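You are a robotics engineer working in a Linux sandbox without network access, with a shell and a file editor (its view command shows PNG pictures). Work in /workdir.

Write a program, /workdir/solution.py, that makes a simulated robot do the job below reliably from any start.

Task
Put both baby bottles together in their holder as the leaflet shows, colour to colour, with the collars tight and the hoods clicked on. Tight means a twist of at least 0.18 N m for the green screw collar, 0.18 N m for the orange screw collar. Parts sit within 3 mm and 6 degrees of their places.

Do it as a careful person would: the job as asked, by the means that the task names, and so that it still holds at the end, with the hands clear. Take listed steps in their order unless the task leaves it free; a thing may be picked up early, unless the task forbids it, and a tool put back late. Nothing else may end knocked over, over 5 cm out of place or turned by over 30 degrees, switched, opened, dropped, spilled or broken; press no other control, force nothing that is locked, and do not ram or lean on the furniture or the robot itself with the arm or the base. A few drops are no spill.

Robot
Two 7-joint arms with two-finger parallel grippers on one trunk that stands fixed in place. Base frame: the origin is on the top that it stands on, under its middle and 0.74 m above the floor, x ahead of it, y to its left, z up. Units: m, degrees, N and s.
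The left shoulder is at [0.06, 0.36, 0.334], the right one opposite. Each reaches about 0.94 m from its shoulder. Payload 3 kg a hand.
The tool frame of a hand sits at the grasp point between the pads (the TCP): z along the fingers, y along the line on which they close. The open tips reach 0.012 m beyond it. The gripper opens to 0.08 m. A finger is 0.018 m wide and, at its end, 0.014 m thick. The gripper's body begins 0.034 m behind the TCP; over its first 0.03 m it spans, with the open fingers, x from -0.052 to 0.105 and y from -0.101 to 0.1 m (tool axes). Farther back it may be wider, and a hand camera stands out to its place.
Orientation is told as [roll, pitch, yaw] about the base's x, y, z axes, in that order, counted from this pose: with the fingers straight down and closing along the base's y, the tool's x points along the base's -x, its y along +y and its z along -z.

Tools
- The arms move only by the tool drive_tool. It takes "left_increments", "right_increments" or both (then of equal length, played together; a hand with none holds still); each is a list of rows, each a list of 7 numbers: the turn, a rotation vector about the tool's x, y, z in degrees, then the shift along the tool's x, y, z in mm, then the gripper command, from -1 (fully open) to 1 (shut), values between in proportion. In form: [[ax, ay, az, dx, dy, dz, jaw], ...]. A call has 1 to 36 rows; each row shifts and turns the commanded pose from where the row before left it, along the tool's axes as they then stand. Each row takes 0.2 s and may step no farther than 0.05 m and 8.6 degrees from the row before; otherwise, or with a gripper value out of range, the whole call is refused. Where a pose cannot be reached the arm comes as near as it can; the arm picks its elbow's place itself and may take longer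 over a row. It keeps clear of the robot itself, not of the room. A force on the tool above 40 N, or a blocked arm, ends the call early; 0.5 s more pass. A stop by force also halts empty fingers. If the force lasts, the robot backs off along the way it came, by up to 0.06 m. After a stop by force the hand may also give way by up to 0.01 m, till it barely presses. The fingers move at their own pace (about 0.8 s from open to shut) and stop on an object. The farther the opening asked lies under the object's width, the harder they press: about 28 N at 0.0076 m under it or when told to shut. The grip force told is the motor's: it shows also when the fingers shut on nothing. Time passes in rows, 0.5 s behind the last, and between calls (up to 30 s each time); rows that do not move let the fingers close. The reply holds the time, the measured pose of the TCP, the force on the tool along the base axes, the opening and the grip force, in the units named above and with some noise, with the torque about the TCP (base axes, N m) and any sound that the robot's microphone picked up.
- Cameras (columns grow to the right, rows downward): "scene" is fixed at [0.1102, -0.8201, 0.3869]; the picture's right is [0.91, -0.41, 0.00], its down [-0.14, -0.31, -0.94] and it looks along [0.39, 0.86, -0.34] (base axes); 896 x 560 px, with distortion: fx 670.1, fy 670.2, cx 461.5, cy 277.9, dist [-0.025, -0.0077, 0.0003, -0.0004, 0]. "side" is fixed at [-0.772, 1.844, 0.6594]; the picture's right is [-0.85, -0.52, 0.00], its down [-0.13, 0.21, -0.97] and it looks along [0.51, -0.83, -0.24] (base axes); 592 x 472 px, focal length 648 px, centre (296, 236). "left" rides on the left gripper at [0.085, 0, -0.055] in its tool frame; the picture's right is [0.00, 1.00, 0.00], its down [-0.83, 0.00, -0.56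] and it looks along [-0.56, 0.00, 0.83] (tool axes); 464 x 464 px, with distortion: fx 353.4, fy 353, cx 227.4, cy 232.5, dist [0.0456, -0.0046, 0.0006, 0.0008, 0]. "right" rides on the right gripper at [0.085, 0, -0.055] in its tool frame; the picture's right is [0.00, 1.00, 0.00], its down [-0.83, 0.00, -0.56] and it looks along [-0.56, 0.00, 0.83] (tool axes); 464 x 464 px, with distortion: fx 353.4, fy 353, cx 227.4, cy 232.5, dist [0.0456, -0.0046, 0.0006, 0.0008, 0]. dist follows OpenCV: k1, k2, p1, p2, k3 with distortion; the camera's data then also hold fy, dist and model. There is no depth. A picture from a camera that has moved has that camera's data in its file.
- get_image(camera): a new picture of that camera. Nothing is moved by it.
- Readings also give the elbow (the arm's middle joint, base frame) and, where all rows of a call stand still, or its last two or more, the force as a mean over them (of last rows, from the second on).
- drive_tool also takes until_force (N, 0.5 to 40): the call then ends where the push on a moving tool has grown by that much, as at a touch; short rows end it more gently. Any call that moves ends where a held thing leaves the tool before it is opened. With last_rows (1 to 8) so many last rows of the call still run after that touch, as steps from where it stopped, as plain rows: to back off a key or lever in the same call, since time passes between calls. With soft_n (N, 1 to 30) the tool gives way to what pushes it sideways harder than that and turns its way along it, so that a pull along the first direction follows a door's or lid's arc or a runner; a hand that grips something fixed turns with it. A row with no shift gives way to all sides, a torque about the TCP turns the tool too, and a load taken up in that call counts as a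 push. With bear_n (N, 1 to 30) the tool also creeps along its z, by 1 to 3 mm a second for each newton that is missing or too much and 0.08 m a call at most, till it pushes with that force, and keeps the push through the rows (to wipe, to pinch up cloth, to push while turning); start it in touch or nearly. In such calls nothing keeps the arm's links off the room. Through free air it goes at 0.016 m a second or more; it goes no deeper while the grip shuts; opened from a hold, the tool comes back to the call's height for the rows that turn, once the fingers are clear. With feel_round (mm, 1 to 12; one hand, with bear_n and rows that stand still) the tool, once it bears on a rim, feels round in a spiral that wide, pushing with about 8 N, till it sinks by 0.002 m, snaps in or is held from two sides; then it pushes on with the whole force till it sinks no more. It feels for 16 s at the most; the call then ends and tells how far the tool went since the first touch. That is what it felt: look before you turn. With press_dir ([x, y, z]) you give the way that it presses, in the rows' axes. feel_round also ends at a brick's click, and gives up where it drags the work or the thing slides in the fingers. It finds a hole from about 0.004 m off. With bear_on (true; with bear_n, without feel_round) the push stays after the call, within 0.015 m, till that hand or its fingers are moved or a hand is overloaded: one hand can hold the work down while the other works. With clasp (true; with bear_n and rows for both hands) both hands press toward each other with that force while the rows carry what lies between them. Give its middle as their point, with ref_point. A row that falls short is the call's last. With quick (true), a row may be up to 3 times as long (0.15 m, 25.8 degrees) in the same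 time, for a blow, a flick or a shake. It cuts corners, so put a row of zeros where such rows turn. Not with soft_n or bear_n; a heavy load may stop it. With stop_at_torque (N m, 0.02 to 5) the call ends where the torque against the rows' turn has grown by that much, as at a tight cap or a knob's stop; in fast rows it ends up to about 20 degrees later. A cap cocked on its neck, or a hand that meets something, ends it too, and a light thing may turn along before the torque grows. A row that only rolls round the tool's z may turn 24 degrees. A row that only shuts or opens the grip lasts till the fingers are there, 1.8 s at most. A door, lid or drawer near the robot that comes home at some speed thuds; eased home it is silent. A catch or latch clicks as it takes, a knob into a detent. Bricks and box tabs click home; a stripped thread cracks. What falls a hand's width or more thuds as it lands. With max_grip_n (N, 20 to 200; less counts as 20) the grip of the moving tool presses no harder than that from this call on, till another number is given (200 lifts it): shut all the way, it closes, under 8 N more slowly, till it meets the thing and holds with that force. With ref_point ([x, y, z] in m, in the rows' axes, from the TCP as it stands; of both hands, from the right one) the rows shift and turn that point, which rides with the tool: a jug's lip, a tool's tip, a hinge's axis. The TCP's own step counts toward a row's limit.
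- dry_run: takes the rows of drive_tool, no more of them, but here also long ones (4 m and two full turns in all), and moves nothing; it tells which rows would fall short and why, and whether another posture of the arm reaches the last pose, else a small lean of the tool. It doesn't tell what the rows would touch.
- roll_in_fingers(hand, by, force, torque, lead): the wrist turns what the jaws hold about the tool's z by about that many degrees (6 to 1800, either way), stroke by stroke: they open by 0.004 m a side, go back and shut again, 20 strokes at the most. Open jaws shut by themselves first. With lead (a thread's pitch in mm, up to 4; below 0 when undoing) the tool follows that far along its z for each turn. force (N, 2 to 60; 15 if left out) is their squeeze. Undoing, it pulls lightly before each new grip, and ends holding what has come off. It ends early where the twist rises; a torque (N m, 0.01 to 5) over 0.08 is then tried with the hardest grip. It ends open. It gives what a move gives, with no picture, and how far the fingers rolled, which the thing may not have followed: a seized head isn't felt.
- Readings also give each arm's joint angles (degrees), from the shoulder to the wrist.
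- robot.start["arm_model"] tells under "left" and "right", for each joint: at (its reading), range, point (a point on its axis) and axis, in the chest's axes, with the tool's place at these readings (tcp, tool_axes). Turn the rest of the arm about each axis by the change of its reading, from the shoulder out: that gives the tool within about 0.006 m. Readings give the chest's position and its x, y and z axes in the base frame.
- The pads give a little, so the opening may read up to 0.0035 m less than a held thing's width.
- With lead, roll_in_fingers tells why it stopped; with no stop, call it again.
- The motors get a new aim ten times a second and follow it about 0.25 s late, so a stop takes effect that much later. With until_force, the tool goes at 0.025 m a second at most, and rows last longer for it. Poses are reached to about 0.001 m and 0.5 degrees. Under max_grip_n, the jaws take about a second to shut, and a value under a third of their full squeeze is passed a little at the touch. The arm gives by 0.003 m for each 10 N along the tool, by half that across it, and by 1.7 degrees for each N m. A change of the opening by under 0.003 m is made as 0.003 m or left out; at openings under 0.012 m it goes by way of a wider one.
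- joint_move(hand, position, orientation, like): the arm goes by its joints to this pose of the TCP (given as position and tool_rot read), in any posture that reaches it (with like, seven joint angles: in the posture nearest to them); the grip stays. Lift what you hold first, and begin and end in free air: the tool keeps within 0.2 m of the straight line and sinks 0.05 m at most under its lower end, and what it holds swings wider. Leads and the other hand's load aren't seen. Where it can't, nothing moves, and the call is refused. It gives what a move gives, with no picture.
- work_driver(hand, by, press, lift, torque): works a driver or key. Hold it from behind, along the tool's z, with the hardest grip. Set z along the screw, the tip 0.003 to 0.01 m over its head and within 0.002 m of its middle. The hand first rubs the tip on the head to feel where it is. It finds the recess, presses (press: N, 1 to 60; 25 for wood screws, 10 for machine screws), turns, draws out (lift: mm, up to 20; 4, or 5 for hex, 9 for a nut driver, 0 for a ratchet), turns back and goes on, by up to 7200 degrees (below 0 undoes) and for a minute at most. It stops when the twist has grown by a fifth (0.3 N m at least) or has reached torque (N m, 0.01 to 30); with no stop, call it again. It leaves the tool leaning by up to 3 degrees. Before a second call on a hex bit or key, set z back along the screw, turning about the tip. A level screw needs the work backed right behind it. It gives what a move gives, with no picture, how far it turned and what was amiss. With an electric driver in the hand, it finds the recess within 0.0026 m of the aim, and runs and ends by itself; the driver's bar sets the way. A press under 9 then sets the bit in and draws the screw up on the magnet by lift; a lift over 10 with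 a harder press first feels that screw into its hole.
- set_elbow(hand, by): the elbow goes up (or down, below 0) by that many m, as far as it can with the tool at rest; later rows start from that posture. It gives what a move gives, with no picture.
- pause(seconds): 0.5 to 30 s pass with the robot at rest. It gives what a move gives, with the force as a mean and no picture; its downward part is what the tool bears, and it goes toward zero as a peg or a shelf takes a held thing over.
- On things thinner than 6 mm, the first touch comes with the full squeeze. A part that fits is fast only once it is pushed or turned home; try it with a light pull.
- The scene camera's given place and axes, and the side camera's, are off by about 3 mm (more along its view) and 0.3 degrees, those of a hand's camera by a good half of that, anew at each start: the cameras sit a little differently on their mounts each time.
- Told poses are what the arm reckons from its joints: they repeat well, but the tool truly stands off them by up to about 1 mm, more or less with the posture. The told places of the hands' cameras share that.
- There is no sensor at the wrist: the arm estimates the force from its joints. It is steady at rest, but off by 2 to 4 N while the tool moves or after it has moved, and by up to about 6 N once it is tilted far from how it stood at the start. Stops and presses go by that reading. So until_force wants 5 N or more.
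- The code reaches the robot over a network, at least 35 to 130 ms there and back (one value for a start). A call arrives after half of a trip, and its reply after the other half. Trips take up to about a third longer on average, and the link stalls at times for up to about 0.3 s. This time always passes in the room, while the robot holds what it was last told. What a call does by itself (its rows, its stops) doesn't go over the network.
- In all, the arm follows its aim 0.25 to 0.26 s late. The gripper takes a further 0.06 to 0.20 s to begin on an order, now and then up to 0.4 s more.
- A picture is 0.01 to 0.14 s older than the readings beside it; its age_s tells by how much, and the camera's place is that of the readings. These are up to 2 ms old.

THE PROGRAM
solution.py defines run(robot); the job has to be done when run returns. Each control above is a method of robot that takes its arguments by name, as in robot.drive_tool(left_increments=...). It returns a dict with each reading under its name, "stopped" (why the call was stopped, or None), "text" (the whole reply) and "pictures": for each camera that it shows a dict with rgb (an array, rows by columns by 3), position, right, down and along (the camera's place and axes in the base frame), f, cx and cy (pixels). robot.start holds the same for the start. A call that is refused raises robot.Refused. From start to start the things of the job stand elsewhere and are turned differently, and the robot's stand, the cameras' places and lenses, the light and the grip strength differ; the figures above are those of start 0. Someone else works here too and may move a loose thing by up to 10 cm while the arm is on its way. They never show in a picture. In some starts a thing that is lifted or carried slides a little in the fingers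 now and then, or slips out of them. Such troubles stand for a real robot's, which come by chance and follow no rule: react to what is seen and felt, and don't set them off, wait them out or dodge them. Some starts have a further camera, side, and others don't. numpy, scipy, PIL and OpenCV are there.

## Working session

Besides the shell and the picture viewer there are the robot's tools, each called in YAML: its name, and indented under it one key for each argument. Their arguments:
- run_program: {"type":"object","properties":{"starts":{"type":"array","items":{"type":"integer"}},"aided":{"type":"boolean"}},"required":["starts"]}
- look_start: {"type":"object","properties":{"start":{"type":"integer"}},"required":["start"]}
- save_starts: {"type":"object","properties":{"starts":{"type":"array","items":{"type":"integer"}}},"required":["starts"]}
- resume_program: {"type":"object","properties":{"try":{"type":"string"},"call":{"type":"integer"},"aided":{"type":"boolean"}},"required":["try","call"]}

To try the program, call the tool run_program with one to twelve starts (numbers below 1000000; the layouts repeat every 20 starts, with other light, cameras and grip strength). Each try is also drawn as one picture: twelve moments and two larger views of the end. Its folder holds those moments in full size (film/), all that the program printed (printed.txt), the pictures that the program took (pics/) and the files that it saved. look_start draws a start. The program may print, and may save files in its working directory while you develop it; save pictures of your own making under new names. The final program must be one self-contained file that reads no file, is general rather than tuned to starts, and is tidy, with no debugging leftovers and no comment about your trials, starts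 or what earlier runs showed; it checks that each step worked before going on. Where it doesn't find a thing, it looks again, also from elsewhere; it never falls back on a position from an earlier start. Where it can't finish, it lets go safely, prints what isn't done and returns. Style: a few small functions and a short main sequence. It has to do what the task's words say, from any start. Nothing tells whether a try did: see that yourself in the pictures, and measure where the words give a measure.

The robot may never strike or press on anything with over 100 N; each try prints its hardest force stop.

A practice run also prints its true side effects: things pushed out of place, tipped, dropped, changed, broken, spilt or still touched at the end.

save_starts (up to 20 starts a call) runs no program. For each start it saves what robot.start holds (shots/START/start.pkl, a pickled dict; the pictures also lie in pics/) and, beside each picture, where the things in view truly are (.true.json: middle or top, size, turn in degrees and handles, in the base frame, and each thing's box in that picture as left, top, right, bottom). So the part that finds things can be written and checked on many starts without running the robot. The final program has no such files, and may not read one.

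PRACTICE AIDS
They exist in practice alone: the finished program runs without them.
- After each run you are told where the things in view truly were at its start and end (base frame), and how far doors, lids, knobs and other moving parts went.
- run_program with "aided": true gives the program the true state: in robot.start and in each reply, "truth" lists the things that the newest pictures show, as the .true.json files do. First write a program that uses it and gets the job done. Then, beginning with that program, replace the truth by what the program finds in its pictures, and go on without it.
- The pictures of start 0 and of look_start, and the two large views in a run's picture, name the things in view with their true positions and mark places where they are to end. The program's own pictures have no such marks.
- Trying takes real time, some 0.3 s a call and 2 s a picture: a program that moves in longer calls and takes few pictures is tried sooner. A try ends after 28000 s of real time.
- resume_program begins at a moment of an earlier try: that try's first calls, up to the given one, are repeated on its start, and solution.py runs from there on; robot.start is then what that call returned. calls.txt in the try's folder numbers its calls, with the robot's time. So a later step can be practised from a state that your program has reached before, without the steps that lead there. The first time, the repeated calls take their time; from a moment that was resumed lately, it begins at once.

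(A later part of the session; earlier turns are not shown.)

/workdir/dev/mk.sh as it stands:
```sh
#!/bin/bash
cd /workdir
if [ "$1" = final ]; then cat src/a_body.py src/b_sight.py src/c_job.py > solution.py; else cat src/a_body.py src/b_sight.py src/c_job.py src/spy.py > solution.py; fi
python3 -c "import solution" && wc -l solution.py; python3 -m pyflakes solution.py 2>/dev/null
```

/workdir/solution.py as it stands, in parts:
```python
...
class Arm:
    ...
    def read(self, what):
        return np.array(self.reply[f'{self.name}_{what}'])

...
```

run_program:
  starts: [41,58,59,60,61,62,63,64]
  aided: true

```text
start 41: the program ran to its end; ended at 1156 s after 691 calls; force stops 0; side effects: none; picture: runs/037_start41/film.png
truly, at the start (base frame, m): twin bottle holder middle [0.31, 0.009, 0.019], turned 95.0 degrees; green baby bottle middle [0.414, 0.449, 0.062], turned -89.0 degrees; blue vent tube middle [0.416, 0.364, 0.056], turned -89.0 degrees; white vent ring middle [0.418, 0.279, 0.015], turned -89.0 degrees; baby bottle teat middle [0.303, 0.276, 0.023], turned -89.0 degrees; orange baby bottle middle [0.425, -0.421, 0.062], turned -89.0 degrees; blue vent tube middle [0.424, -0.336, 0.056], turned -89.0 degrees; white vent ring middle [0.422, -0.251, 0.015], turned -89.0 degrees; baby bottle teat middle [0.307, -0.253, 0.023], turned -89.0 degrees; green screw collar middle [0.301, 0.361, 0.017], turned -89.0 degrees; green teat hood middle [0.299, 0.446, 0.029], turned -89.0 degrees; orange screw collar middle [0.309, -0.338, 0.017], turned -89.0 degrees; orange teat hood middle [0.31, -0.423, 0.029], turned -89.0 degrees; teal t-shirt middle [0.613, -0.411, 0.032], its own corners (two of the hem, then the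 upper outer ends) [[0.534, -0.415, 0.001], [0.606, -0.407, 0.001], [0.662, -0.509, 0.001], [0.558, -0.334, 0.001]], the middle of its top edge [0.697, -0.433, 0.005], 21% lying open; baby bottle leaflet middle [0.625, 0.0, 0.133], turned -90.0 degrees; second bottle tray middle [0.364, -0.337, 0.022], turned -89.0 degrees
truly, at the end (base frame, m): twin bottle holder middle [0.309, 0.008, 0.019], turned 95.0 degrees; green baby bottle middle [0.314, -0.047, 0.067], turned -180.0 degrees; blue vent tube middle [0.314, -0.047, 0.089], turned -145.0 degrees; white vent ring middle [0.314, -0.047, 0.13], turned -104.0 degrees; baby bottle teat middle [0.314, -0.047, 0.151], turned -97.0 degrees; orange baby bottle middle [0.305, 0.063, 0.067], turned -32.0 degrees; blue vent tube middle [0.306, 0.062, 0.089], turned -35.0 degrees; white vent ring middle [0.305, 0.062, 0.13], turned -79.0 degrees; baby bottle teat middle [0.305, 0.062, 0.151], turned -89.0 degrees; green screw collar middle [0.314, -0.047, 0.125], turned 54.0 degrees; green teat hood middle [0.314, -0.047, 0.152], turned 154.0 degrees; orange screw collar middle [0.305, 0.063, 0.125], turned 127.0 degrees; orange teat hood middle [0.305, 0.063, 0.152], turned 25.0 degrees; first bottle tray middle [0.356, 0.363, 0.022], turned -89.0 degrees; second bottle tray middle [0.364, -0.337, 0.022], turned -89.0 degrees; teal t-shirt middle [0.613, -0.411, 0.032], its own corners (two of the hem, then the upper outer ends) [[0.534, -0.415, 0.001], [0.606, -0.407, 0.001], [0.662, -0.509, 0.001], [0.558, -0.334, 0.001]], the middle of its top edge [0.697, -0.433, 0.005], 21% lying open

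start 58: the program ran to its end; ended at 758 s after 505 calls; force stops 0; side effects: none; picture: runs/037_start58/film.png
truly, at the start (base frame, m): twin bottle holder middle [0.322, 0.077, 0.019], turned 22.0 degrees; green baby bottle middle [0.361, 0.475, 0.062], turned -87.0 degrees; blue vent tube middle [0.366, 0.39, 0.056], turned -87.0 degrees; white vent ring middle [0.371, 0.305, 0.015], turned -87.0 degrees; baby bottle teat middle [0.256, 0.298, 0.023], turned -87.0 degrees; orange baby bottle middle [0.355, -0.342, 0.062], turned -91.0 degrees; blue vent tube middle [0.357, -0.257, 0.056], turned -91.0 degrees; white vent ring middle [0.359, -0.172, 0.015], turned -91.0 degrees; baby bottle teat middle [0.244, -0.17, 0.023], turned -91.0 degrees; green screw collar middle [0.251, 0.383, 0.017], turned -87.0 degrees; green teat hood middle [0.246, 0.468, 0.029], turned -87.0 degrees; orange screw collar middle [0.242, -0.255, 0.017], turned -91.0 degrees; orange teat hood middle [0.24, -0.34, 0.029], turned -91.0 degrees; baby bottle leaflet middle [0.585, 0.037, 0.133], turned -90.0 degrees; teal t-shirt middle [0.563, -0.36, 0.032], its own corners (two of the hem, then the upper outer ends) [[0.484, -0.365, 0.001], [0.556, -0.357, 0.001], [0.612, -0.459, 0.001], [0.508, -0.284, 0.001]], the middle of its top edge [0.647, -0.383, 0.005], 21% lying open; first bottle tray middle [0.306, 0.386, 0.022], turned -87.0 degrees
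truly, at the end (base frame, m): twin bottle holder middle [0.322, 0.078, 0.019], turned 21.0 degrees; green baby bottle middle [0.271, 0.058, 0.067], turned 178.0 degrees; blue vent tube middle [0.271, 0.059, 0.089], turned -146.0 degrees; white vent ring middle [0.271, 0.06, 0.13], turned -102.0 degrees; baby bottle teat middle [0.271, 0.059, 0.151], turned -98.0 degrees; orange baby bottle middle [0.374, 0.097, 0.067], turned -3.0 degrees; blue vent tube middle [0.375, 0.097, 0.089], turned -55.0 degrees; white vent ring middle [0.375, 0.097, 0.13], turned -82.0 degrees; baby bottle teat middle [0.375, 0.097, 0.151], turned -45.0 degrees; green screw collar middle [0.271, 0.058, 0.125], turned 38.0 degrees; green teat hood middle [0.271, 0.058, 0.152], turned 138.0 degrees; orange screw collar middle [0.374, 0.097, 0.125], turned 64.0 degrees; orange teat hood middle [0.374, 0.097, 0.152], turned -91.0 degrees; first bottle tray middle [0.306, 0.386, 0.022], turned -87.0 degrees; teal t-shirt middle [0.563, -0.36, 0.032], its own corners (two of the hem, then the upper outer ends) [[0.484, -0.365, 0.001], [0.556, -0.357, 0.001], [0.612, -0.459, 0.001], [0.508, -0.284, 0.001]], the middle of its top edge [0.647, -0.383, 0.005], 21% lying open; second bottle tray middle [0.297, -0.256, 0.022], turned -91.0 degrees

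start 59: the program ran to its end; ended at 812 s after 519 calls; force stops 0; side effects: none; picture: runs/037_start59/film.png
truly, at the start (base frame, m): twin bottle holder middle [0.378, 0.052, 0.019], turned 74.0 degrees; green baby bottle middle [0.418, 0.458, 0.062], turned -92.0 degrees; blue vent tube middle [0.416, 0.373, 0.056], turned -92.0 degrees; white vent ring middle [0.413, 0.288, 0.015], turned -92.0 degrees; baby bottle teat middle [0.298, 0.292, 0.023], turned -92.0 degrees; orange baby bottle middle [0.415, -0.347, 0.062], turned -90.0 degrees; blue vent tube middle [0.415, -0.262, 0.056], turned -90.0 degrees; white vent ring middle [0.415, -0.177, 0.015], turned -90.0 degrees; baby bottle teat middle [0.3, -0.177, 0.023], turned -90.0 degrees; green screw collar middle [0.301, 0.376, 0.017], turned -92.0 degrees; green teat hood middle [0.303, 0.461, 0.029], turned -92.0 degrees; orange screw collar middle [0.3, -0.262, 0.017], turned -90.0 degrees; orange teat hood middle [0.3, -0.347, 0.029], turned -90.0 degrees; baby bottle leaflet middle [0.623, 0.008, 0.133], turned -92.0 degrees; second bottle tray middle [0.355, -0.262, 0.022], turned -90.0 degrees; teal t-shirt middle [0.613, -0.361, 0.032], its own corners (two of the hem, then the upper outer ends) [[0.534, -0.365, 0.001], [0.606, -0.357, 0.001], [0.662, -0.459, 0.001], [0.558, -0.284, 0.001]], the middle of its top edge [0.697, -0.383, 0.005], 21% lying open
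truly, at the end (base frame, m): twin bottle holder middle [0.378, 0.051, 0.019], turned 74.0 degrees; green baby bottle middle [0.362, -0.002, 0.067], turned -175.0 degrees; blue vent tube middle [0.362, -0.002, 0.089], turned -147.0 degrees; white vent ring middle [0.362, -0.003, 0.13], turned -97.0 degrees; baby bottle teat middle [0.362, -0.003, 0.151], turned -89.0 degrees; orange baby bottle middle [0.394, 0.106, 0.067], turned -66.0 degrees; blue vent tube middle [0.393, 0.106, 0.089], turned -46.0 degrees; white vent ring middle [0.393, 0.106, 0.13], turned -82.0 degrees; baby bottle teat middle [0.393, 0.105, 0.151], turned -81.0 degrees; green screw collar middle [0.362, -0.002, 0.125], turned 45.0 degrees; green teat hood middle [0.362, -0.002, 0.152], turned 154.0 degrees; orange screw collar middle [0.394, 0.106, 0.125], turned 86.0 degrees; orange teat hood middle [0.394, 0.106, 0.152], turned -174.0 degrees; first bottle tray middle [0.356, 0.375, 0.022], turned -92.0 degrees; second bottle tray middle [0.355, -0.262, 0.022], turned -90.0 degrees; teal t-shirt middle [0.613, -0.361, 0.032], its own corners (two of the hem, then the upper outer ends) [[0.534, -0.365, 0.001], [0.606, -0.357, 0.001], [0.662, -0.459, 0.001], [0.558, -0.284, 0.001]], the middle of its top edge [0.697, -0.383, 0.005], 21% lying open

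start 60: the program ran to its end; ended at 1176 s after 678 calls; force stops 1, the hardest at 40 N; side effects: none; picture: runs/037_start60/film.png
truly, at the start (base frame, m): twin bottle holder middle [0.347, 0.076, 0.019], turned 92.0 degrees; green baby bottle middle [0.35, 0.448, 0.062], turned -84.0 degrees; blue vent tube middle [0.359, 0.364, 0.056], turned -84.0 degrees; white vent ring middle [0.368, 0.279, 0.015], turned -84.0 degrees; baby bottle teat middle [0.253, 0.267, 0.023], turned -84.0 degrees; orange baby bottle middle [0.361, -0.365, 0.062], turned -93.0 degrees; blue vent tube middle [0.365, -0.28, 0.056], turned -93.0 degrees; white vent ring middle [0.369, -0.195, 0.015], turned -93.0 degrees; baby bottle teat middle [0.254, -0.19, 0.023], turned -93.0 degrees; green screw collar middle [0.244, 0.351, 0.017], turned -84.0 degrees; green teat hood middle [0.235, 0.436, 0.029], turned -84.0 degrees; orange screw collar middle [0.25, -0.275, 0.017], turned -93.0 degrees; orange teat hood middle [0.246, -0.36, 0.029], turned -93.0 degrees; teal t-shirt middle [0.563, -0.36, 0.032], its own corners (two of the hem, then the upper outer ends) [[0.484, -0.365, 0.001], [0.556, -0.357, 0.001], [0.612, -0.459, 0.001], [0.508, -0.284, 0.001]], the middle of its top edge [0.647, -0.383, 0.005], 21% lying open; baby bottle leaflet middle [0.575, 0.05, 0.133], turned -90.0 degrees; second bottle tray middle [0.305, -0.277, 0.022], turned -93.0 degrees
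truly, at the end (base frame, m): twin bottle holder middle [0.346, 0.076, 0.019], turned 92.0 degrees; green baby bottle middle [0.349, 0.021, 0.067], turned -154.0 degrees; blue vent tube middle [0.348, 0.021, 0.089], turned -135.0 degrees; white vent ring middle [0.348, 0.021, 0.13], turned -146.0 degrees; baby bottle teat middle [0.349, 0.021, 0.151], turned -132.0 degrees; orange baby bottle middle [0.345, 0.132, 0.067], turned 28.0 degrees; blue vent tube middle [0.346, 0.133, 0.089], turned -44.0 degrees; white vent ring middle [0.346, 0.133, 0.13], turned -72.0 degrees; baby bottle teat middle [0.345, 0.133, 0.151], turned 143.0 degrees; green screw collar middle [0.349, 0.021, 0.125], turned 27.0 degrees; green teat hood middle [0.349, 0.021, 0.152], turned 165.0 degrees; orange screw collar middle [0.345, 0.132, 0.125], turned 87.0 degrees; orange teat hood middle [0.345, 0.132, 0.152], turned -104.0 degrees; first bottle tray middle [0.299, 0.357, 0.022], turned -84.0 degrees; teal t-shirt middle [0.563, -0.36, 0.032], its own corners (two of the hem, then the upper outer ends) [[0.484, -0.365, 0.001], [0.556, -0.357, 0.001], [0.612, -0.459, 0.001], [0.508, -0.284, 0.001]], the middle of its top edge [0.647, -0.383, 0.005], 21% lying open; second bottle tray middle [0.309, -0.274, 0.022], turned -92.0 degrees

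start 61: the program ran to its end; ended at 759 s after 500 calls; force stops 0; side effects: none; picture: runs/037_start61/film.png
truly, at the start (base frame, m): twin bottle holder middle [0.31, 0.009, 0.019], turned 95.0 degrees; green baby bottle middle [0.414, 0.449, 0.062], turned -89.0 degrees; blue vent tube middle [0.416, 0.364, 0.056], turned -89.0 degrees; white vent ring middle [0.418, 0.279, 0.015], turned -89.0 degrees; baby bottle teat middle [0.303, 0.276, 0.023], turned -89.0 degrees; orange baby bottle middle [0.425, -0.421, 0.062], turned -89.0 degrees; blue vent tube middle [0.424, -0.336, 0.056], turned -89.0 degrees; white vent ring middle [0.422, -0.251, 0.015], turned -89.0 degrees; baby bottle teat middle [0.307, -0.253, 0.023], turned -89.0 degrees; green screw collar middle [0.301, 0.361, 0.017], turned -89.0 degrees; green teat hood middle [0.299, 0.446, 0.029], turned -89.0 degrees; orange screw collar middle [0.309, -0.338, 0.017], turned -89.0 degrees; orange teat hood middle [0.31, -0.423, 0.029], turned -89.0 degrees; baby bottle leaflet middle [0.625, 0.0, 0.133], turned -90.0 degrees; teal t-shirt middle [0.613, -0.411, 0.032], its own corners (two of the hem, then the upper outer ends) [[0.534, -0.415, 0.001], [0.606, -0.407, 0.001], [0.662, -0.509, 0.001], [0.558, -0.334, 0.001]], the middle of its top edge [0.697, -0.433, 0.005], 21% lying open; second bottle tray middle [0.364, -0.337, 0.022], turned -89.0 degrees
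truly, at the end (base frame, m): twin bottle holder middle [0.309, 0.007, 0.019], turned 94.0 degrees; green baby bottle middle [0.314, -0.049, 0.067], turned 174.0 degrees; blue vent tube middle [0.313, -0.049, 0.089], turned -146.0 degrees; white vent ring middle [0.313, -0.05, 0.13], turned -110.0 degrees; baby bottle teat middle [0.314, -0.05, 0.151], turned -111.0 degrees; orange baby bottle middle [0.306, 0.064, 0.067], turned -6.0 degrees; blue vent tube middle [0.304, 0.064, 0.089], turned -43.0 degrees; white vent ring middle [0.305, 0.065, 0.13], turned -104.0 degrees; baby bottle teat middle [0.305, 0.064, 0.151], turned -91.0 degrees; green screw collar middle [0.314, -0.049, 0.125], turned 11.0 degrees; green teat hood middle [0.314, -0.049, 0.152], turned 154.0 degrees; orange screw collar middle [0.306, 0.064, 0.125], turned 53.0 degrees; orange teat hood middle [0.306, 0.064, 0.152], turned 25.0 degrees; first bottle tray middle [0.356, 0.363, 0.022], turned -89.0 degrees; second bottle tray middle [0.364, -0.336, 0.022], turned -89.0 degrees; teal t-shirt middle [0.613, -0.411, 0.032], its own corners (two of the hem, then the upper outer ends) [[0.534, -0.415, 0.001], [0.606, -0.407, 0.001], [0.662, -0.509, 0.001], [0.558, -0.334, 0.001]], the middle of its top edge [0.697, -0.433, 0.005], 21% lying open

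start 62: the program ran to its end; ended at 724 s after 498 calls; force stops 0; side effects: none; picture: runs/037_start62/film.png
truly, at the start (base frame, m): twin bottle holder middle [0.231, 0.037, 0.019], turned -54.0 degrees; green baby bottle middle [0.36, 0.409, 0.062], turned -89.0 degrees; blue vent tube middle [0.362, 0.324, 0.056], turned -89.0 degrees; white vent ring middle [0.363, 0.239, 0.015], turned -89.0 degrees; baby bottle teat middle [0.248, 0.237, 0.023], turned -89.0 degrees; orange baby bottle middle [0.374, -0.405, 0.062], turned -90.0 degrees; blue vent tube middle [0.374, -0.32, 0.056], turned -90.0 degrees; white vent ring middle [0.375, -0.235, 0.015], turned -90.0 degrees; baby bottle teat middle [0.26, -0.234, 0.023], turned -90.0 degrees; green screw collar middle [0.247, 0.322, 0.017], turned -89.0 degrees; green teat hood middle [0.245, 0.407, 0.029], turned -89.0 degrees; orange screw collar middle [0.259, -0.319, 0.017], turned -90.0 degrees; orange teat hood middle [0.259, -0.404, 0.029], turned -90.0 degrees; baby bottle leaflet middle [0.577, -0.005, 0.133], turned -90.0 degrees; teal t-shirt middle [0.563, -0.411, 0.032], its own corners (two of the hem, then the upper outer ends) [[0.484, -0.415, 0.001], [0.556, -0.407, 0.001], [0.612, -0.509, 0.001], [0.508, -0.334, 0.001]], the middle of its top edge [0.647, -0.433, 0.005], 21% lying open; second bottle tray middle [0.314, -0.319, 0.022], turned -90.0 degrees
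truly, at the end (base frame, m): twin bottle holder middle [0.23, 0.038, 0.019], turned -55.0 degrees; green baby bottle middle [0.198, 0.084, 0.067], turned 178.0 degrees; blue vent tube middle [0.199, 0.084, 0.089], turned -148.0 degrees; white vent ring middle [0.198, 0.084, 0.13], turned -112.0 degrees; baby bottle teat middle [0.198, 0.084, 0.151], turned -101.0 degrees; orange baby bottle middle [0.264, -0.008, 0.067], turned 17.0 degrees; blue vent tube middle [0.263, -0.007, 0.089], turned -38.0 degrees; white vent ring middle [0.263, -0.007, 0.13], turned -85.0 degrees; baby bottle teat middle [0.264, -0.007, 0.151], turned -73.0 degrees; green screw collar middle [0.198, 0.084, 0.125], turned 10.0 degrees; green teat hood middle [0.198, 0.084, 0.152], turned 154.0 degrees; orange screw collar middle [0.264, -0.008, 0.125], turned 49.0 degrees; orange teat hood middle [0.264, -0.008, 0.152], turned 53.0 degrees; first bottle tray middle [0.302, 0.323, 0.022], turned -89.0 degrees; second bottle tray middle [0.314, -0.32, 0.022], turned -90.0 degrees; teal t-shirt middle [0.563, -0.411, 0.032], its own corners (two of the hem, then the upper outer ends) [[0.484, -0.415, 0.001], [0.556, -0.407, 0.001], [0.612, -0.509, 0.001], [0.508, -0.334, 0.001]], the middle of its top edge [0.647, -0.433, 0.005], 21% lying open

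start 63: the program ran to its end; ended at 881 s after 550 calls; force stops 0; side effects: none; picture: runs/037_start63/film.png
truly, at the start (base frame, m): twin bottle holder middle [0.364, -0.034, 0.019], turned -60.0 degrees; green baby bottle middle [0.412, 0.41, 0.062], turned -91.0 degrees; blue vent tube middle [0.41, 0.325, 0.056], turned -91.0 degrees; white vent ring middle [0.408, 0.24, 0.015], turned -91.0 degrees; baby bottle teat middle [0.293, 0.243, 0.023], turned -91.0 degrees; orange baby bottle middle [0.414, -0.425, 0.062], turned -89.0 degrees; blue vent tube middle [0.412, -0.341, 0.056], turned -89.0 degrees; white vent ring middle [0.409, -0.256, 0.015], turned -89.0 degrees; baby bottle teat middle [0.294, -0.258, 0.023], turned -89.0 degrees; green screw collar middle [0.295, 0.328, 0.017], turned -91.0 degrees; green teat hood middle [0.297, 0.413, 0.029], turned -91.0 degrees; orange screw collar middle [0.297, -0.343, 0.017], turned -89.0 degrees; orange teat hood middle [0.299, -0.428, 0.029], turned -89.0 degrees; baby bottle leaflet middle [0.624, 0.02, 0.133], turned -90.0 degrees; teal t-shirt middle [0.613, -0.411, 0.032], its own corners (two of the hem, then the upper outer ends) [[0.534, -0.415, 0.001], [0.606, -0.407, 0.001], [0.662, -0.509, 0.001], [0.558, -0.334, 0.001]], the middle of its top edge [0.697, -0.433, 0.005], 21% lying open; second bottle tray middle [0.352, -0.342, 0.022], turned -89.0 degrees
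truly, at the end (base frame, m): twin bottle holder middle [0.365, -0.036, 0.019], turned -60.0 degrees; green baby bottle middle [0.337, 0.012, 0.067], turned -137.0 degrees; blue vent tube middle [0.337, 0.012, 0.089], turned -141.0 degrees; white vent ring middle [0.337, 0.012, 0.13], turned -110.0 degrees; baby bottle teat middle [0.337, 0.012, 0.151], turned -89.0 degrees; orange baby bottle middle [0.393, -0.085, 0.067], turned 26.0 degrees; blue vent tube middle [0.393, -0.086, 0.089], turned -58.0 degrees; white vent ring middle [0.392, -0.085, 0.13], turned -92.0 degrees; baby bottle teat middle [0.393, -0.085, 0.151], turned -150.0 degrees; green screw collar middle [0.337, 0.012, 0.125], turned 61.0 degrees; green teat hood middle [0.337, 0.012, 0.152], turned 164.0 degrees; orange screw collar middle [0.393, -0.085, 0.125], turned 93.0 degrees; orange teat hood middle [0.393, -0.085, 0.152], turned -23.0 degrees; second bottle tray middle [0.352, -0.342, 0.022], turned -89.0 degrees; first bottle tray middle [0.35, 0.326, 0.022], turned -91.0 degrees; teal t-shirt middle [0.613, -0.411, 0.032], its own corners (two of the hem, then the upper outer ends) [[0.534, -0.415, 0.001], [0.606, -0.407, 0.001], [0.662, -0.509, 0.001], [0.558, -0.334, 0.001]], the middle of its top edge [0.697, -0.433, 0.005], 21% lying open

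start 64: the program ran to its end; ended at 429 s after 291 calls; force stops 0; side effects: none; picture: runs/037_start64/film.png
truly, at the start (base frame, m): twin bottle holder middle [0.283, -0.02, 0.019], turned 142.0 degrees; green baby bottle middle [0.431, 0.394, 0.062], turned -91.0 degrees; blue vent tube middle [0.43, 0.309, 0.056], turned -91.0 degrees; white vent ring middle [0.429, 0.224, 0.015], turned -91.0 degrees; baby bottle teat middle [0.314, 0.226, 0.023], turned -91.0 degrees; orange baby bottle middle [0.409, -0.396, 0.062], turned -92.0 degrees; blue vent tube middle [0.411, -0.311, 0.056], turned -92.0 degrees; white vent ring middle [0.414, -0.226, 0.015], turned -92.0 degrees; baby bottle teat middle [0.299, -0.223, 0.023], turned -92.0 degrees; green screw collar middle [0.315, 0.311, 0.017], turned -91.0 degrees; green teat hood middle [0.316, 0.396, 0.029], turned -91.0 degrees; orange screw collar middle [0.296, -0.308, 0.017], turned -92.0 degrees; orange teat hood middle [0.294, -0.393, 0.029], turned -92.0 degrees; teal t-shirt middle [0.613, -0.411, 0.032], its own corners (two of the hem, then the upper outer ends) [[0.534, -0.415, 0.001], [0.606, -0.407, 0.001], [0.662, -0.509, 0.001], [0.558, -0.334, 0.001]], the middle of its top edge [0.697, -0.433, 0.005], 21% lying open; baby bottle leaflet middle [0.629, 0.02, 0.133], turned -90.0 degrees; second bottle tray middle [0.351, -0.31, 0.022], turned -92.0 degrees
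truly, at the end (base frame, m): twin bottle holder middle [0.283, -0.02, 0.019], turned 142.0 degrees; green baby bottle middle [0.327, -0.054, 0.067], turned 177.0 degrees; blue vent tube middle [0.326, -0.054, 0.089], turned -140.0 degrees; white vent ring middle [0.325, -0.054, 0.13], turned -108.0 degrees; baby bottle teat middle [0.314, 0.226, 0.023], turned -91.0 degrees; orange baby bottle middle [0.239, 0.014, 0.067], turned 29.0 degrees; blue vent tube middle [0.238, 0.013, 0.089], turned -37.0 degrees; white vent ring middle [0.292, -0.008, 0.011], turned -122.0 degrees; baby bottle teat middle [0.299, -0.223, 0.023], turned -92.0 degrees; green screw collar middle [0.315, 0.311, 0.017], turned -91.0 degrees; green teat hood middle [0.316, 0.396, 0.029], turned -91.0 degrees; orange screw collar middle [0.296, -0.308, 0.017], turned -92.0 degrees; orange teat hood middle [0.294, -0.393, 0.029], turned -92.0 degrees; second bottle tray middle [0.351, -0.31, 0.022], turned -92.0 degrees; first bottle tray middle [0.37, 0.31, 0.022], turned -91.0 degrees; teal t-shirt middle [0.613, -0.411, 0.032], its own corners (two of the hem, then the upper outer ends) [[0.534, -0.415, 0.001], [0.606, -0.407, 0.001], [0.662, -0.509, 0.001], [0.558, -0.334, 0.001]], the middle of its top edge [0.697, -0.433, 0.005], 21% lying open
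Stopped: no clear way for the hand. Not done: put on the orange ring; put on the green teat; put on
```

```bash
cd /workdir && dev/drops.sh 037 420; grep -n "stop:" runs/037_start60/notes.txt | cut -c1-200; grep -n "o-ring\|'orange', 'ring'" runs/037_start64/notes.txt | head -30 | cut -c1-190
```

```text
S41 
  67 DROP o-bottle: slip found(91/90 0.51) got(0>90) down(0) moved got(-15>75) down(65) moved got(0>0) OK 
  327 o-collar: moved got(30>30) 
  341 DROP o-collar: slip found(179/180 0.67) got(30>-149) down(30) moved got(20>-160) down(20) moved got(10>-170) down(10) moved got(20>-159) down(20) moved got(55>-124) down(-75) moved got(30>31) OK 
  END ok
S58 
  191 o-teat: moved got(0>0) askew@217 got(-15>4) down(5) moved got(0>-1) OK 
  END ok
S59 
  44 g-bottle: slip found(0/0 0.54) got(0>0) OK 
  403 g-hood: slip found(0/0 0.66) got(30>30) OK 
  454 DROP o-hood: slip found(3/0 0.75) got(0>2) OK 
  END ok
S60 
  44 g-bottle: slip found(0/0 0.53) got(10>10) lower:the part does not go down to its seat@72 lower:the part does not go down to its seat@79 OK 
  105 DROP o-bottle: slip found(86/89 0.58) got(0>-89) down(0) found(91/90 0.60) moved got(0>89) down(85) moved got(0>0) OK found(31/33 0.62) 
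  254 g-ring: moved got(0>-33) down(-26) got(10>10) 
  286 DROP g-ring: slip found(0/0 0.77) got(10>10) OK 
  376 DROP o-teat: slip found(114/0 0.44 ERR225) found(0/0 0.48) NOWAY@395 MET@403 got(30>30) OK 
  END ok
S61 
  161 DROP o-ring: slip found(0/180 0.78) got(10>10) OK 
  END [('orange', 'ring', 3, 0.3, 180)]
S62 
  163 DROP o-ring: slip found(31/0 0.69 ERR13) moved got(10>10) OK 
  END ok
S63 
  49 g-bottle: slip found(91/90 0.43) moved got(45>-37) down(-35) moved got(0>0) OK 
  123 DROP o-bottle: slip found(0/0 0.52) got(0>0) OK 
  466 DROP g-hood: slip found(0/0 0.66) got(30>30) OK 
  END ok
S64 
  115 DROP o-tube: slip found(0/0 0.60) got(0>0) OK 
  186 DROP o-ring: slip found(15/180 0.60) found(0/180 0.68) NOWAY@202 found(0/180 0.64) NOWAY@207 found(0/180 0.66) NOWAY@212 found(0/180 0.66) NOWAY@217 found(15/180 0.61) NOWAY@222 found(15/180 0.65) NOWAY@227 found(15/180 0.64) NOWAY@232 found(0/180 0.68) NOWAY@237 found(0/180 0.68) NOWAY@242 found(0/180 0.65) NOWAY@247 found(0/180 0.67) NOWAY@252 found(0/180 0.65) NOWAY@257 found(0/180 0.65) NOWAY@262 found(15/1
  Stopped: no clear way for the hand. Not done: put on the orange ring; put on the 
  END [('green', 'teat', 280, -128.0, 0), ('green', 'collar', 365, -107.5, 0)]
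2:44   stop: stopped in row 5 (left hand): the held thing left the tool; the commanded pose is now the 
32:184 t290 fetched ('orange', 'ring') w 0.0364 hang [0.1 0.  9. ] yaw 40 lean 0 upright at 0 3
33:186 t293 FORCED DROP ('orange', 'ring') [ 0.3059 -0.0325  0.1808]
34:187 t295 !! Setback in carry ('carry', ('orange', 'ring')) the part slipped out
35:193 t301 !! NOT seated ('orange', 'ring') dz -4.2 tilt 2.9 off 1.3 score 0.59 tint 0.09 err [-54.5  21.3 115.4] true tilt 180
36:194 t301 on stack ('orange', 'ring') None
37:197 t306 found again ('orange', 'ring') [ 0.2919 -0.0078  0.0111] tilt 15 to 180 score 0.60 err [-0.1  0.2  0.1] true tilt 180
38:197 t306 !! Setback in put_on ('put_on', ('orange', 'ring')) the part does not sit right
39:202 t315 found again ('orange', 'ring') [ 0.2923 -0.0075  0.0062] tilt 0 to 0 score 0.68 err [ 0.3  0.5 -4.7] true tilt 180
40:202 t315 !! Setback in fetch ('fetch', ('orange', 'ring')) no clear way for the hand
41:207 t322 found again ('orange', 'ring') [ 0.2917 -0.0084  0.0062] tilt 0 to 0 score 0.64 err [-0.3 -0.4 -4.7] true tilt 180
42:207 t322 !! Setback in fetch ('fetch', ('orange', 'ring')) no clear way for the hand
43:212 t327 found again ('orange', 'ring') [ 0.2915 -0.0082  0.0062] tilt 0 to 0 score 0.66 err [-0.5 -0.2 -4.7] true tilt 180
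44:212 t327 !! Setback in fetch ('fetch', ('orange', 'ring')) no clear way for the hand
45:217 t333 found again ('orange', 'ring') [ 0.2914 -0.0081  0.0062] tilt 0 to 0 score 0.66 err [-0.6 -0.1 -4.7] true tilt 180
46:217 t333 !! Setback in fetch ('fetch', ('orange', 'ring')) no clear way for the hand
47:222 t341 found again ('orange', 'ring') [ 0.2915 -0.0074  0.0111] tilt 15 to 60 score 0.61 err [-0.5  0.6  0.1] true tilt 180
48:222 t341 !! Setback in fetch ('fetch', ('orange', 'ring')) no clear way for the hand
49:227 t349 found again ('orange', 'ring') [ 0.2921 -0.0071  0.0111] tilt 15 to 120 score 0.65 err [0.1 0.9 0.1] true tilt 180
50:227 t349 !! Setback in fetch ('fetch', ('orange', 'ring')) no clear way for the hand
51:232 t357 found again ('orange', 'ring') [ 0.2922 -0.0071  0.0111] tilt 15 to 180 score 0.64 err [0.2 0.9 0.1] true tilt 180
52:232 t357 !! Setback in fetch ('fetch', ('orange', 'ring')) no clear way for the hand
53:237 t367 found again ('orange', 'ring') [ 0.292  -0.0076  0.0062] tilt 0 to 0 score 0.68 err [ 0.   0.4 -4.7] true tilt 180
54:237 t367 !! Setback in fetch ('fetch', ('orange', 'ring')) no clear way for the hand
55:242 t372 found again ('orange', 'ring') [ 0.2921 -0.0076  0.0062] tilt 0 to 0 score 0.68 err [ 0.1  0.4 -4.7] true tilt 180
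56:242 t372 !! Setback in fetch ('fetch', ('orange', 'ring')) no clear way for the hand
57:247 t377 found again ('orange', 'ring') [ 0.2918 -0.0076  0.0062] tilt 0 to 0 score 0.65 err [-0.2  0.4 -4.7] true tilt 180
58:247 t377 !! Setback in fetch ('fetch', ('orange', 'ring')) no clear way for the hand
59:252 t383 found again ('orange', 'ring') [ 0.2917 -0.008   0.0062] tilt 0 to 0 score 0.67 err [-0.3 -0.  -4.7] true tilt 180
60:252 t383 !! Setback in fetch ('fetch', ('orange', 'ring')) no clear way for the hand
61:257 t388 found again ('orange', 'ring') [ 0.2917 -0.0083  0.0062] tilt 0 to 0 score 0.65 err [-0.3 -0.3 -4.7] true tilt 180
```

```bash
cd /workdir && sed -n 1,30p runs/037_start60/notes.txt | cut -c1-190; grep -n "MET\|fingers met" -B6 -A3 runs/037_start60/notes.txt | cut -c1-190; grep -n "'orange', 'teat'" runs/037_start58/notes.txt | cut -c1-190
```

```text
35 t62 survey [(array([-1.8,  1.2, -0.6]), array([1.05, 1.  , 0.95])), (array([-1.4,  0.1,  1.7]), array([1.03, 1.01, 0.95]))] leaflet 0.481 0.478 worst 1.5
44   stop: stopped in row 5 (left hand): the held thing left the tool; the commanded pose is now the 
44 t73 !! Setback in fetch ('fetch', ('green', 'bottle')) the part slipped out
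50 t81 !! NOT seated ('green', 'bottle') dz 1.8 tilt 2.2 off 2.1 score 0.12 tint 0.29 err [  -2.1 -430.     6.8] true tilt 0
51 t81 on stack ('green', 'bottle') None
54 t87 found again ('green', 'bottle') [0.3491 0.4495 0.062 ] tilt 0 to 0 score 0.53 err [0.1 0.5 0. ] true tilt 0
54 t87 !! Setback in put_on ('put_on', ('green', 'bottle')) the part does not sit right
59 t95  follow [0.3495 0.4498 0.062 ] tilt 0 to 0 score 0.54 err [0.5 0.8 0. ] true tilt 0
61 t106  follow [0.3496 0.4503 0.062 ] tilt 0 to 0 score 0.59 err [0.6 1.3 0. ] true tilt 0
63 t109  follow [0.3498 0.4501 0.0618] tilt 0 to 180 score 0.56 err [ 0.8  1.1 -0.2] true tilt 0
65 t113 fetched ('green', 'bottle') w 0.0507 hang [-15.5  -0.   85.2] yaw 37 lean 10 upright at 10 3
67   SLID ('green', 'bottle') [2.6 0.6 2.1] tilt 9 z 0.2181
69 t120  load ('green', 'bottle') slid [0. 0. 0.] tilt 0.0 score 0.30 err [ 2.6 -2.5  1.5]
69 t120  stack green score 0.66 err [ 0.5 -1.7]
72 t124   touch [0.3499 0.0187 0.1237] [-0.3  0.1  1.7]
72 t124 !! Setback in lower ('lower', ('green', 'bottle')) the part does not go down to its seat
76 t127  load ('green', 'bottle') slid [-0. -0.  0.] tilt 0.0 score 0.25 err [ 3.6 -2.   1.8]
76 t127  stack green score 0.64 err [ 0.4 -1.5]
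79 t131   touch [0.349  0.0191 0.1241] [-0.2  0.7  1. ]
79 t131 !! Setback in lower ('lower', ('green', 'bottle')) the part does not go down to its seat
82   SLID ('green', 'bottle') [-3.8 -0.1  0.7] tilt 10 z 0.1565
83 t134  load ('green', 'bottle') slid [-0.  0.  0.] tilt 0.0 score 0.30 err [-0.3 -0.1  2.5]
83 t134  stack green score 0.67 err [ 0.3 -1.7]
88 t141   touch [0.3508 0.0185 0.1226] [ 0.  -0.2  1.8]
92 t144 seated ('green', 'bottle') dz -0.8 tilt 0.4 off 0.0 score 0.58 tint 0.92 err [ 0.   0.2 -0.8] true tilt 0
102 t158 fetched ('orange', 'bottle') w 0.0512 hang [-16.4  -0.   84.5] yaw -31 lean 10 upright at 10 3
105 t164 FORCED DROP ('orange', 'bottle') [0.3575 0.1551 0.2352]
106   heard: thud
106 t165 !! Setback in carry ('carry', ('orange', 'bottle')) the part slipped out
107   moved ('green', 'ring') [0.368, 0.279, 0.015] -> [0.372, 0.276, 0.023] tilt 48 hand at 0.252
132-387 t685 !! Setback in put_on ('put_on', ('orange', 'teat')) the part does not sit right
133-395 t714 found again ('orange', 'teat') [ 0.3011 -0.0439  0.023 ] tilt 0 to 0 score 0.48 err [ 0.1 -1.9  4. ] true tilt 0
134-395 t714 !! Setback in fetch ('fetch', ('orange', 'teat')) no clear way for the hand
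135-400 t731  follow [ 0.3017 -0.0402  0.019 ] tilt 0 to 0 score 0.52 err [0.7 1.8 0. ] true tilt 0
136-402 t737  follow [ 0.3015 -0.0403  0.019 ] tilt 0 to 0 score 0.54 err [0.5 1.7 0. ] true tilt 0
137-403 t739   touch [ 0.3015 -0.0403  0.0524] [-1.2 -1.1  0.6]
138:403 t739 !! Setback in fetch ('fetch', ('orange', 'teat')) the fingers met something
139-409 t747  follow [ 0.2998 -0.0414  0.0201] tilt 3 to 172 score 0.57 err [-1.2  0.6  1.1] true tilt 0
140-411 t752  follow [ 0.3009 -0.0416  0.0197] tilt 0 to -115 score 0.57 err [-0.1  0.4  0.7] true tilt 0
141-413 t754  follow [ 0.3009 -0.0415  0.0197] tilt 0 to -115 score 0.54 err [-0.1  0.5  0.7] true tilt 0
31:190   moved ('orange', 'teat') [0.244, -0.17, 0.023] -> [0.293, -0.228, 0.023] tilt 0 hand at 0.066
32:191 t271 !! Setback in follow ('fetch', ('orange', 'teat')) the part was not where it had been
33:202 t285 fetched ('orange', 'teat') w 0.0185 hang [-0.6  0.  18. ] yaw 20 lean 0 upright at 0 3
34:206 t291  load ('orange', 'teat') slid [0. 0. 0.] tilt 1.3 score 0.22 err [ 1.3  0.5 -0.5]
36:216 t302 !! NOT seated ('orange', 'teat') dz -4.0 tilt 2.1 off 0.7 score 0.29 tint 0.91 err [ 0.8  8.6 -8. ] true tilt 19
37:217 t302 on stack ('orange', 'teat') (array([0.37478119, 0.09455862, 0.13848396]), 19, 0.51)
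38:217 t302 !! Setback in put_on ('put_on', ('orange', 'teat')) the part does not sit right
42:228   moved ('orange', 'teat') [0.374, 0.088, 0.156] -> [0.373, 0.088, 0.206] tilt 21 hand at 0.049
43:228 t318 fetched ('orange', 'teat') w 0.0185 hang [-2.1 -0.  17.7] yaw 75 lean -15 upright at 4 0
44:230   moved ('orange', 'teat') [0.373, 0.088, 0.206] -> [0.371, -0.331, 0.166] tilt 2 hand at 0.404
45:231   moved ('orange', 'teat') [0.371, -0.331, 0.166] -> [0.372, -0.331, 0.044] tilt 2 hand at 0.123
46:235   moved ('orange', 'teat') [0.37, -0.331, 0.043] -> [0.37, -0.331, 0.023] tilt 1 hand at 0.021
48:236   moved ('orange', 'teat') [0.37, -0.331, 0.023] -> [0.365, -0.342, 0.024] tilt 5 hand at 0.002
49:237   moved ('orange', 'teat') [0.365, -0.342, 0.024] -> [0.364, -0.34, 0.023] tilt 0 hand at 0.060
50:237 t332 set down ('orange', 'teat') [ 0.3712 -0.331   0.0829] lean 5
51:237 t332 !! Setback in put_on ('put_on', ('orange', 'teat')) the part has to be taken anew
52:242 t336 !! Setback in follow ('fetch', ('orange', 'teat')) the part was not where it had been
56:253 t353 fetched ('orange', 'teat') w 0.0182 hang [ 1.3 -0.  17.7] yaw -47 lean 0 upright at -1 3
57:257 t360  load ('orange', 'teat') slid [ 0. -0.  0.] tilt 2.6 score 0.24 err [0.3 0.4 1.1]
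59:264 t368 seated ('orange', 'teat') dz 1.2 tilt 0.4 off 0.3 score 0.49 tint 0.99 err [ 0.4 -0.5  2.2] true tilt 0
```

```bash
cd /workdir && cp -r src src_v6 && dev/mk.sh final && python3 dev/lint.py | grep -v "unused local"; grep -n -i "truth\|open(\|pickle\|start [0-9]\|debug\|print(" solution.py; md5sum solution.py; python3 -c "import ast;ast.parse(open('solution.py').read())"
```

```text
1283 solution.py
1268:    print(f'Stopped: {trouble}. Not done: {"; ".join(left)}.')
cf185e9e7416f69e61d2bf370407b97d  solution.py
```

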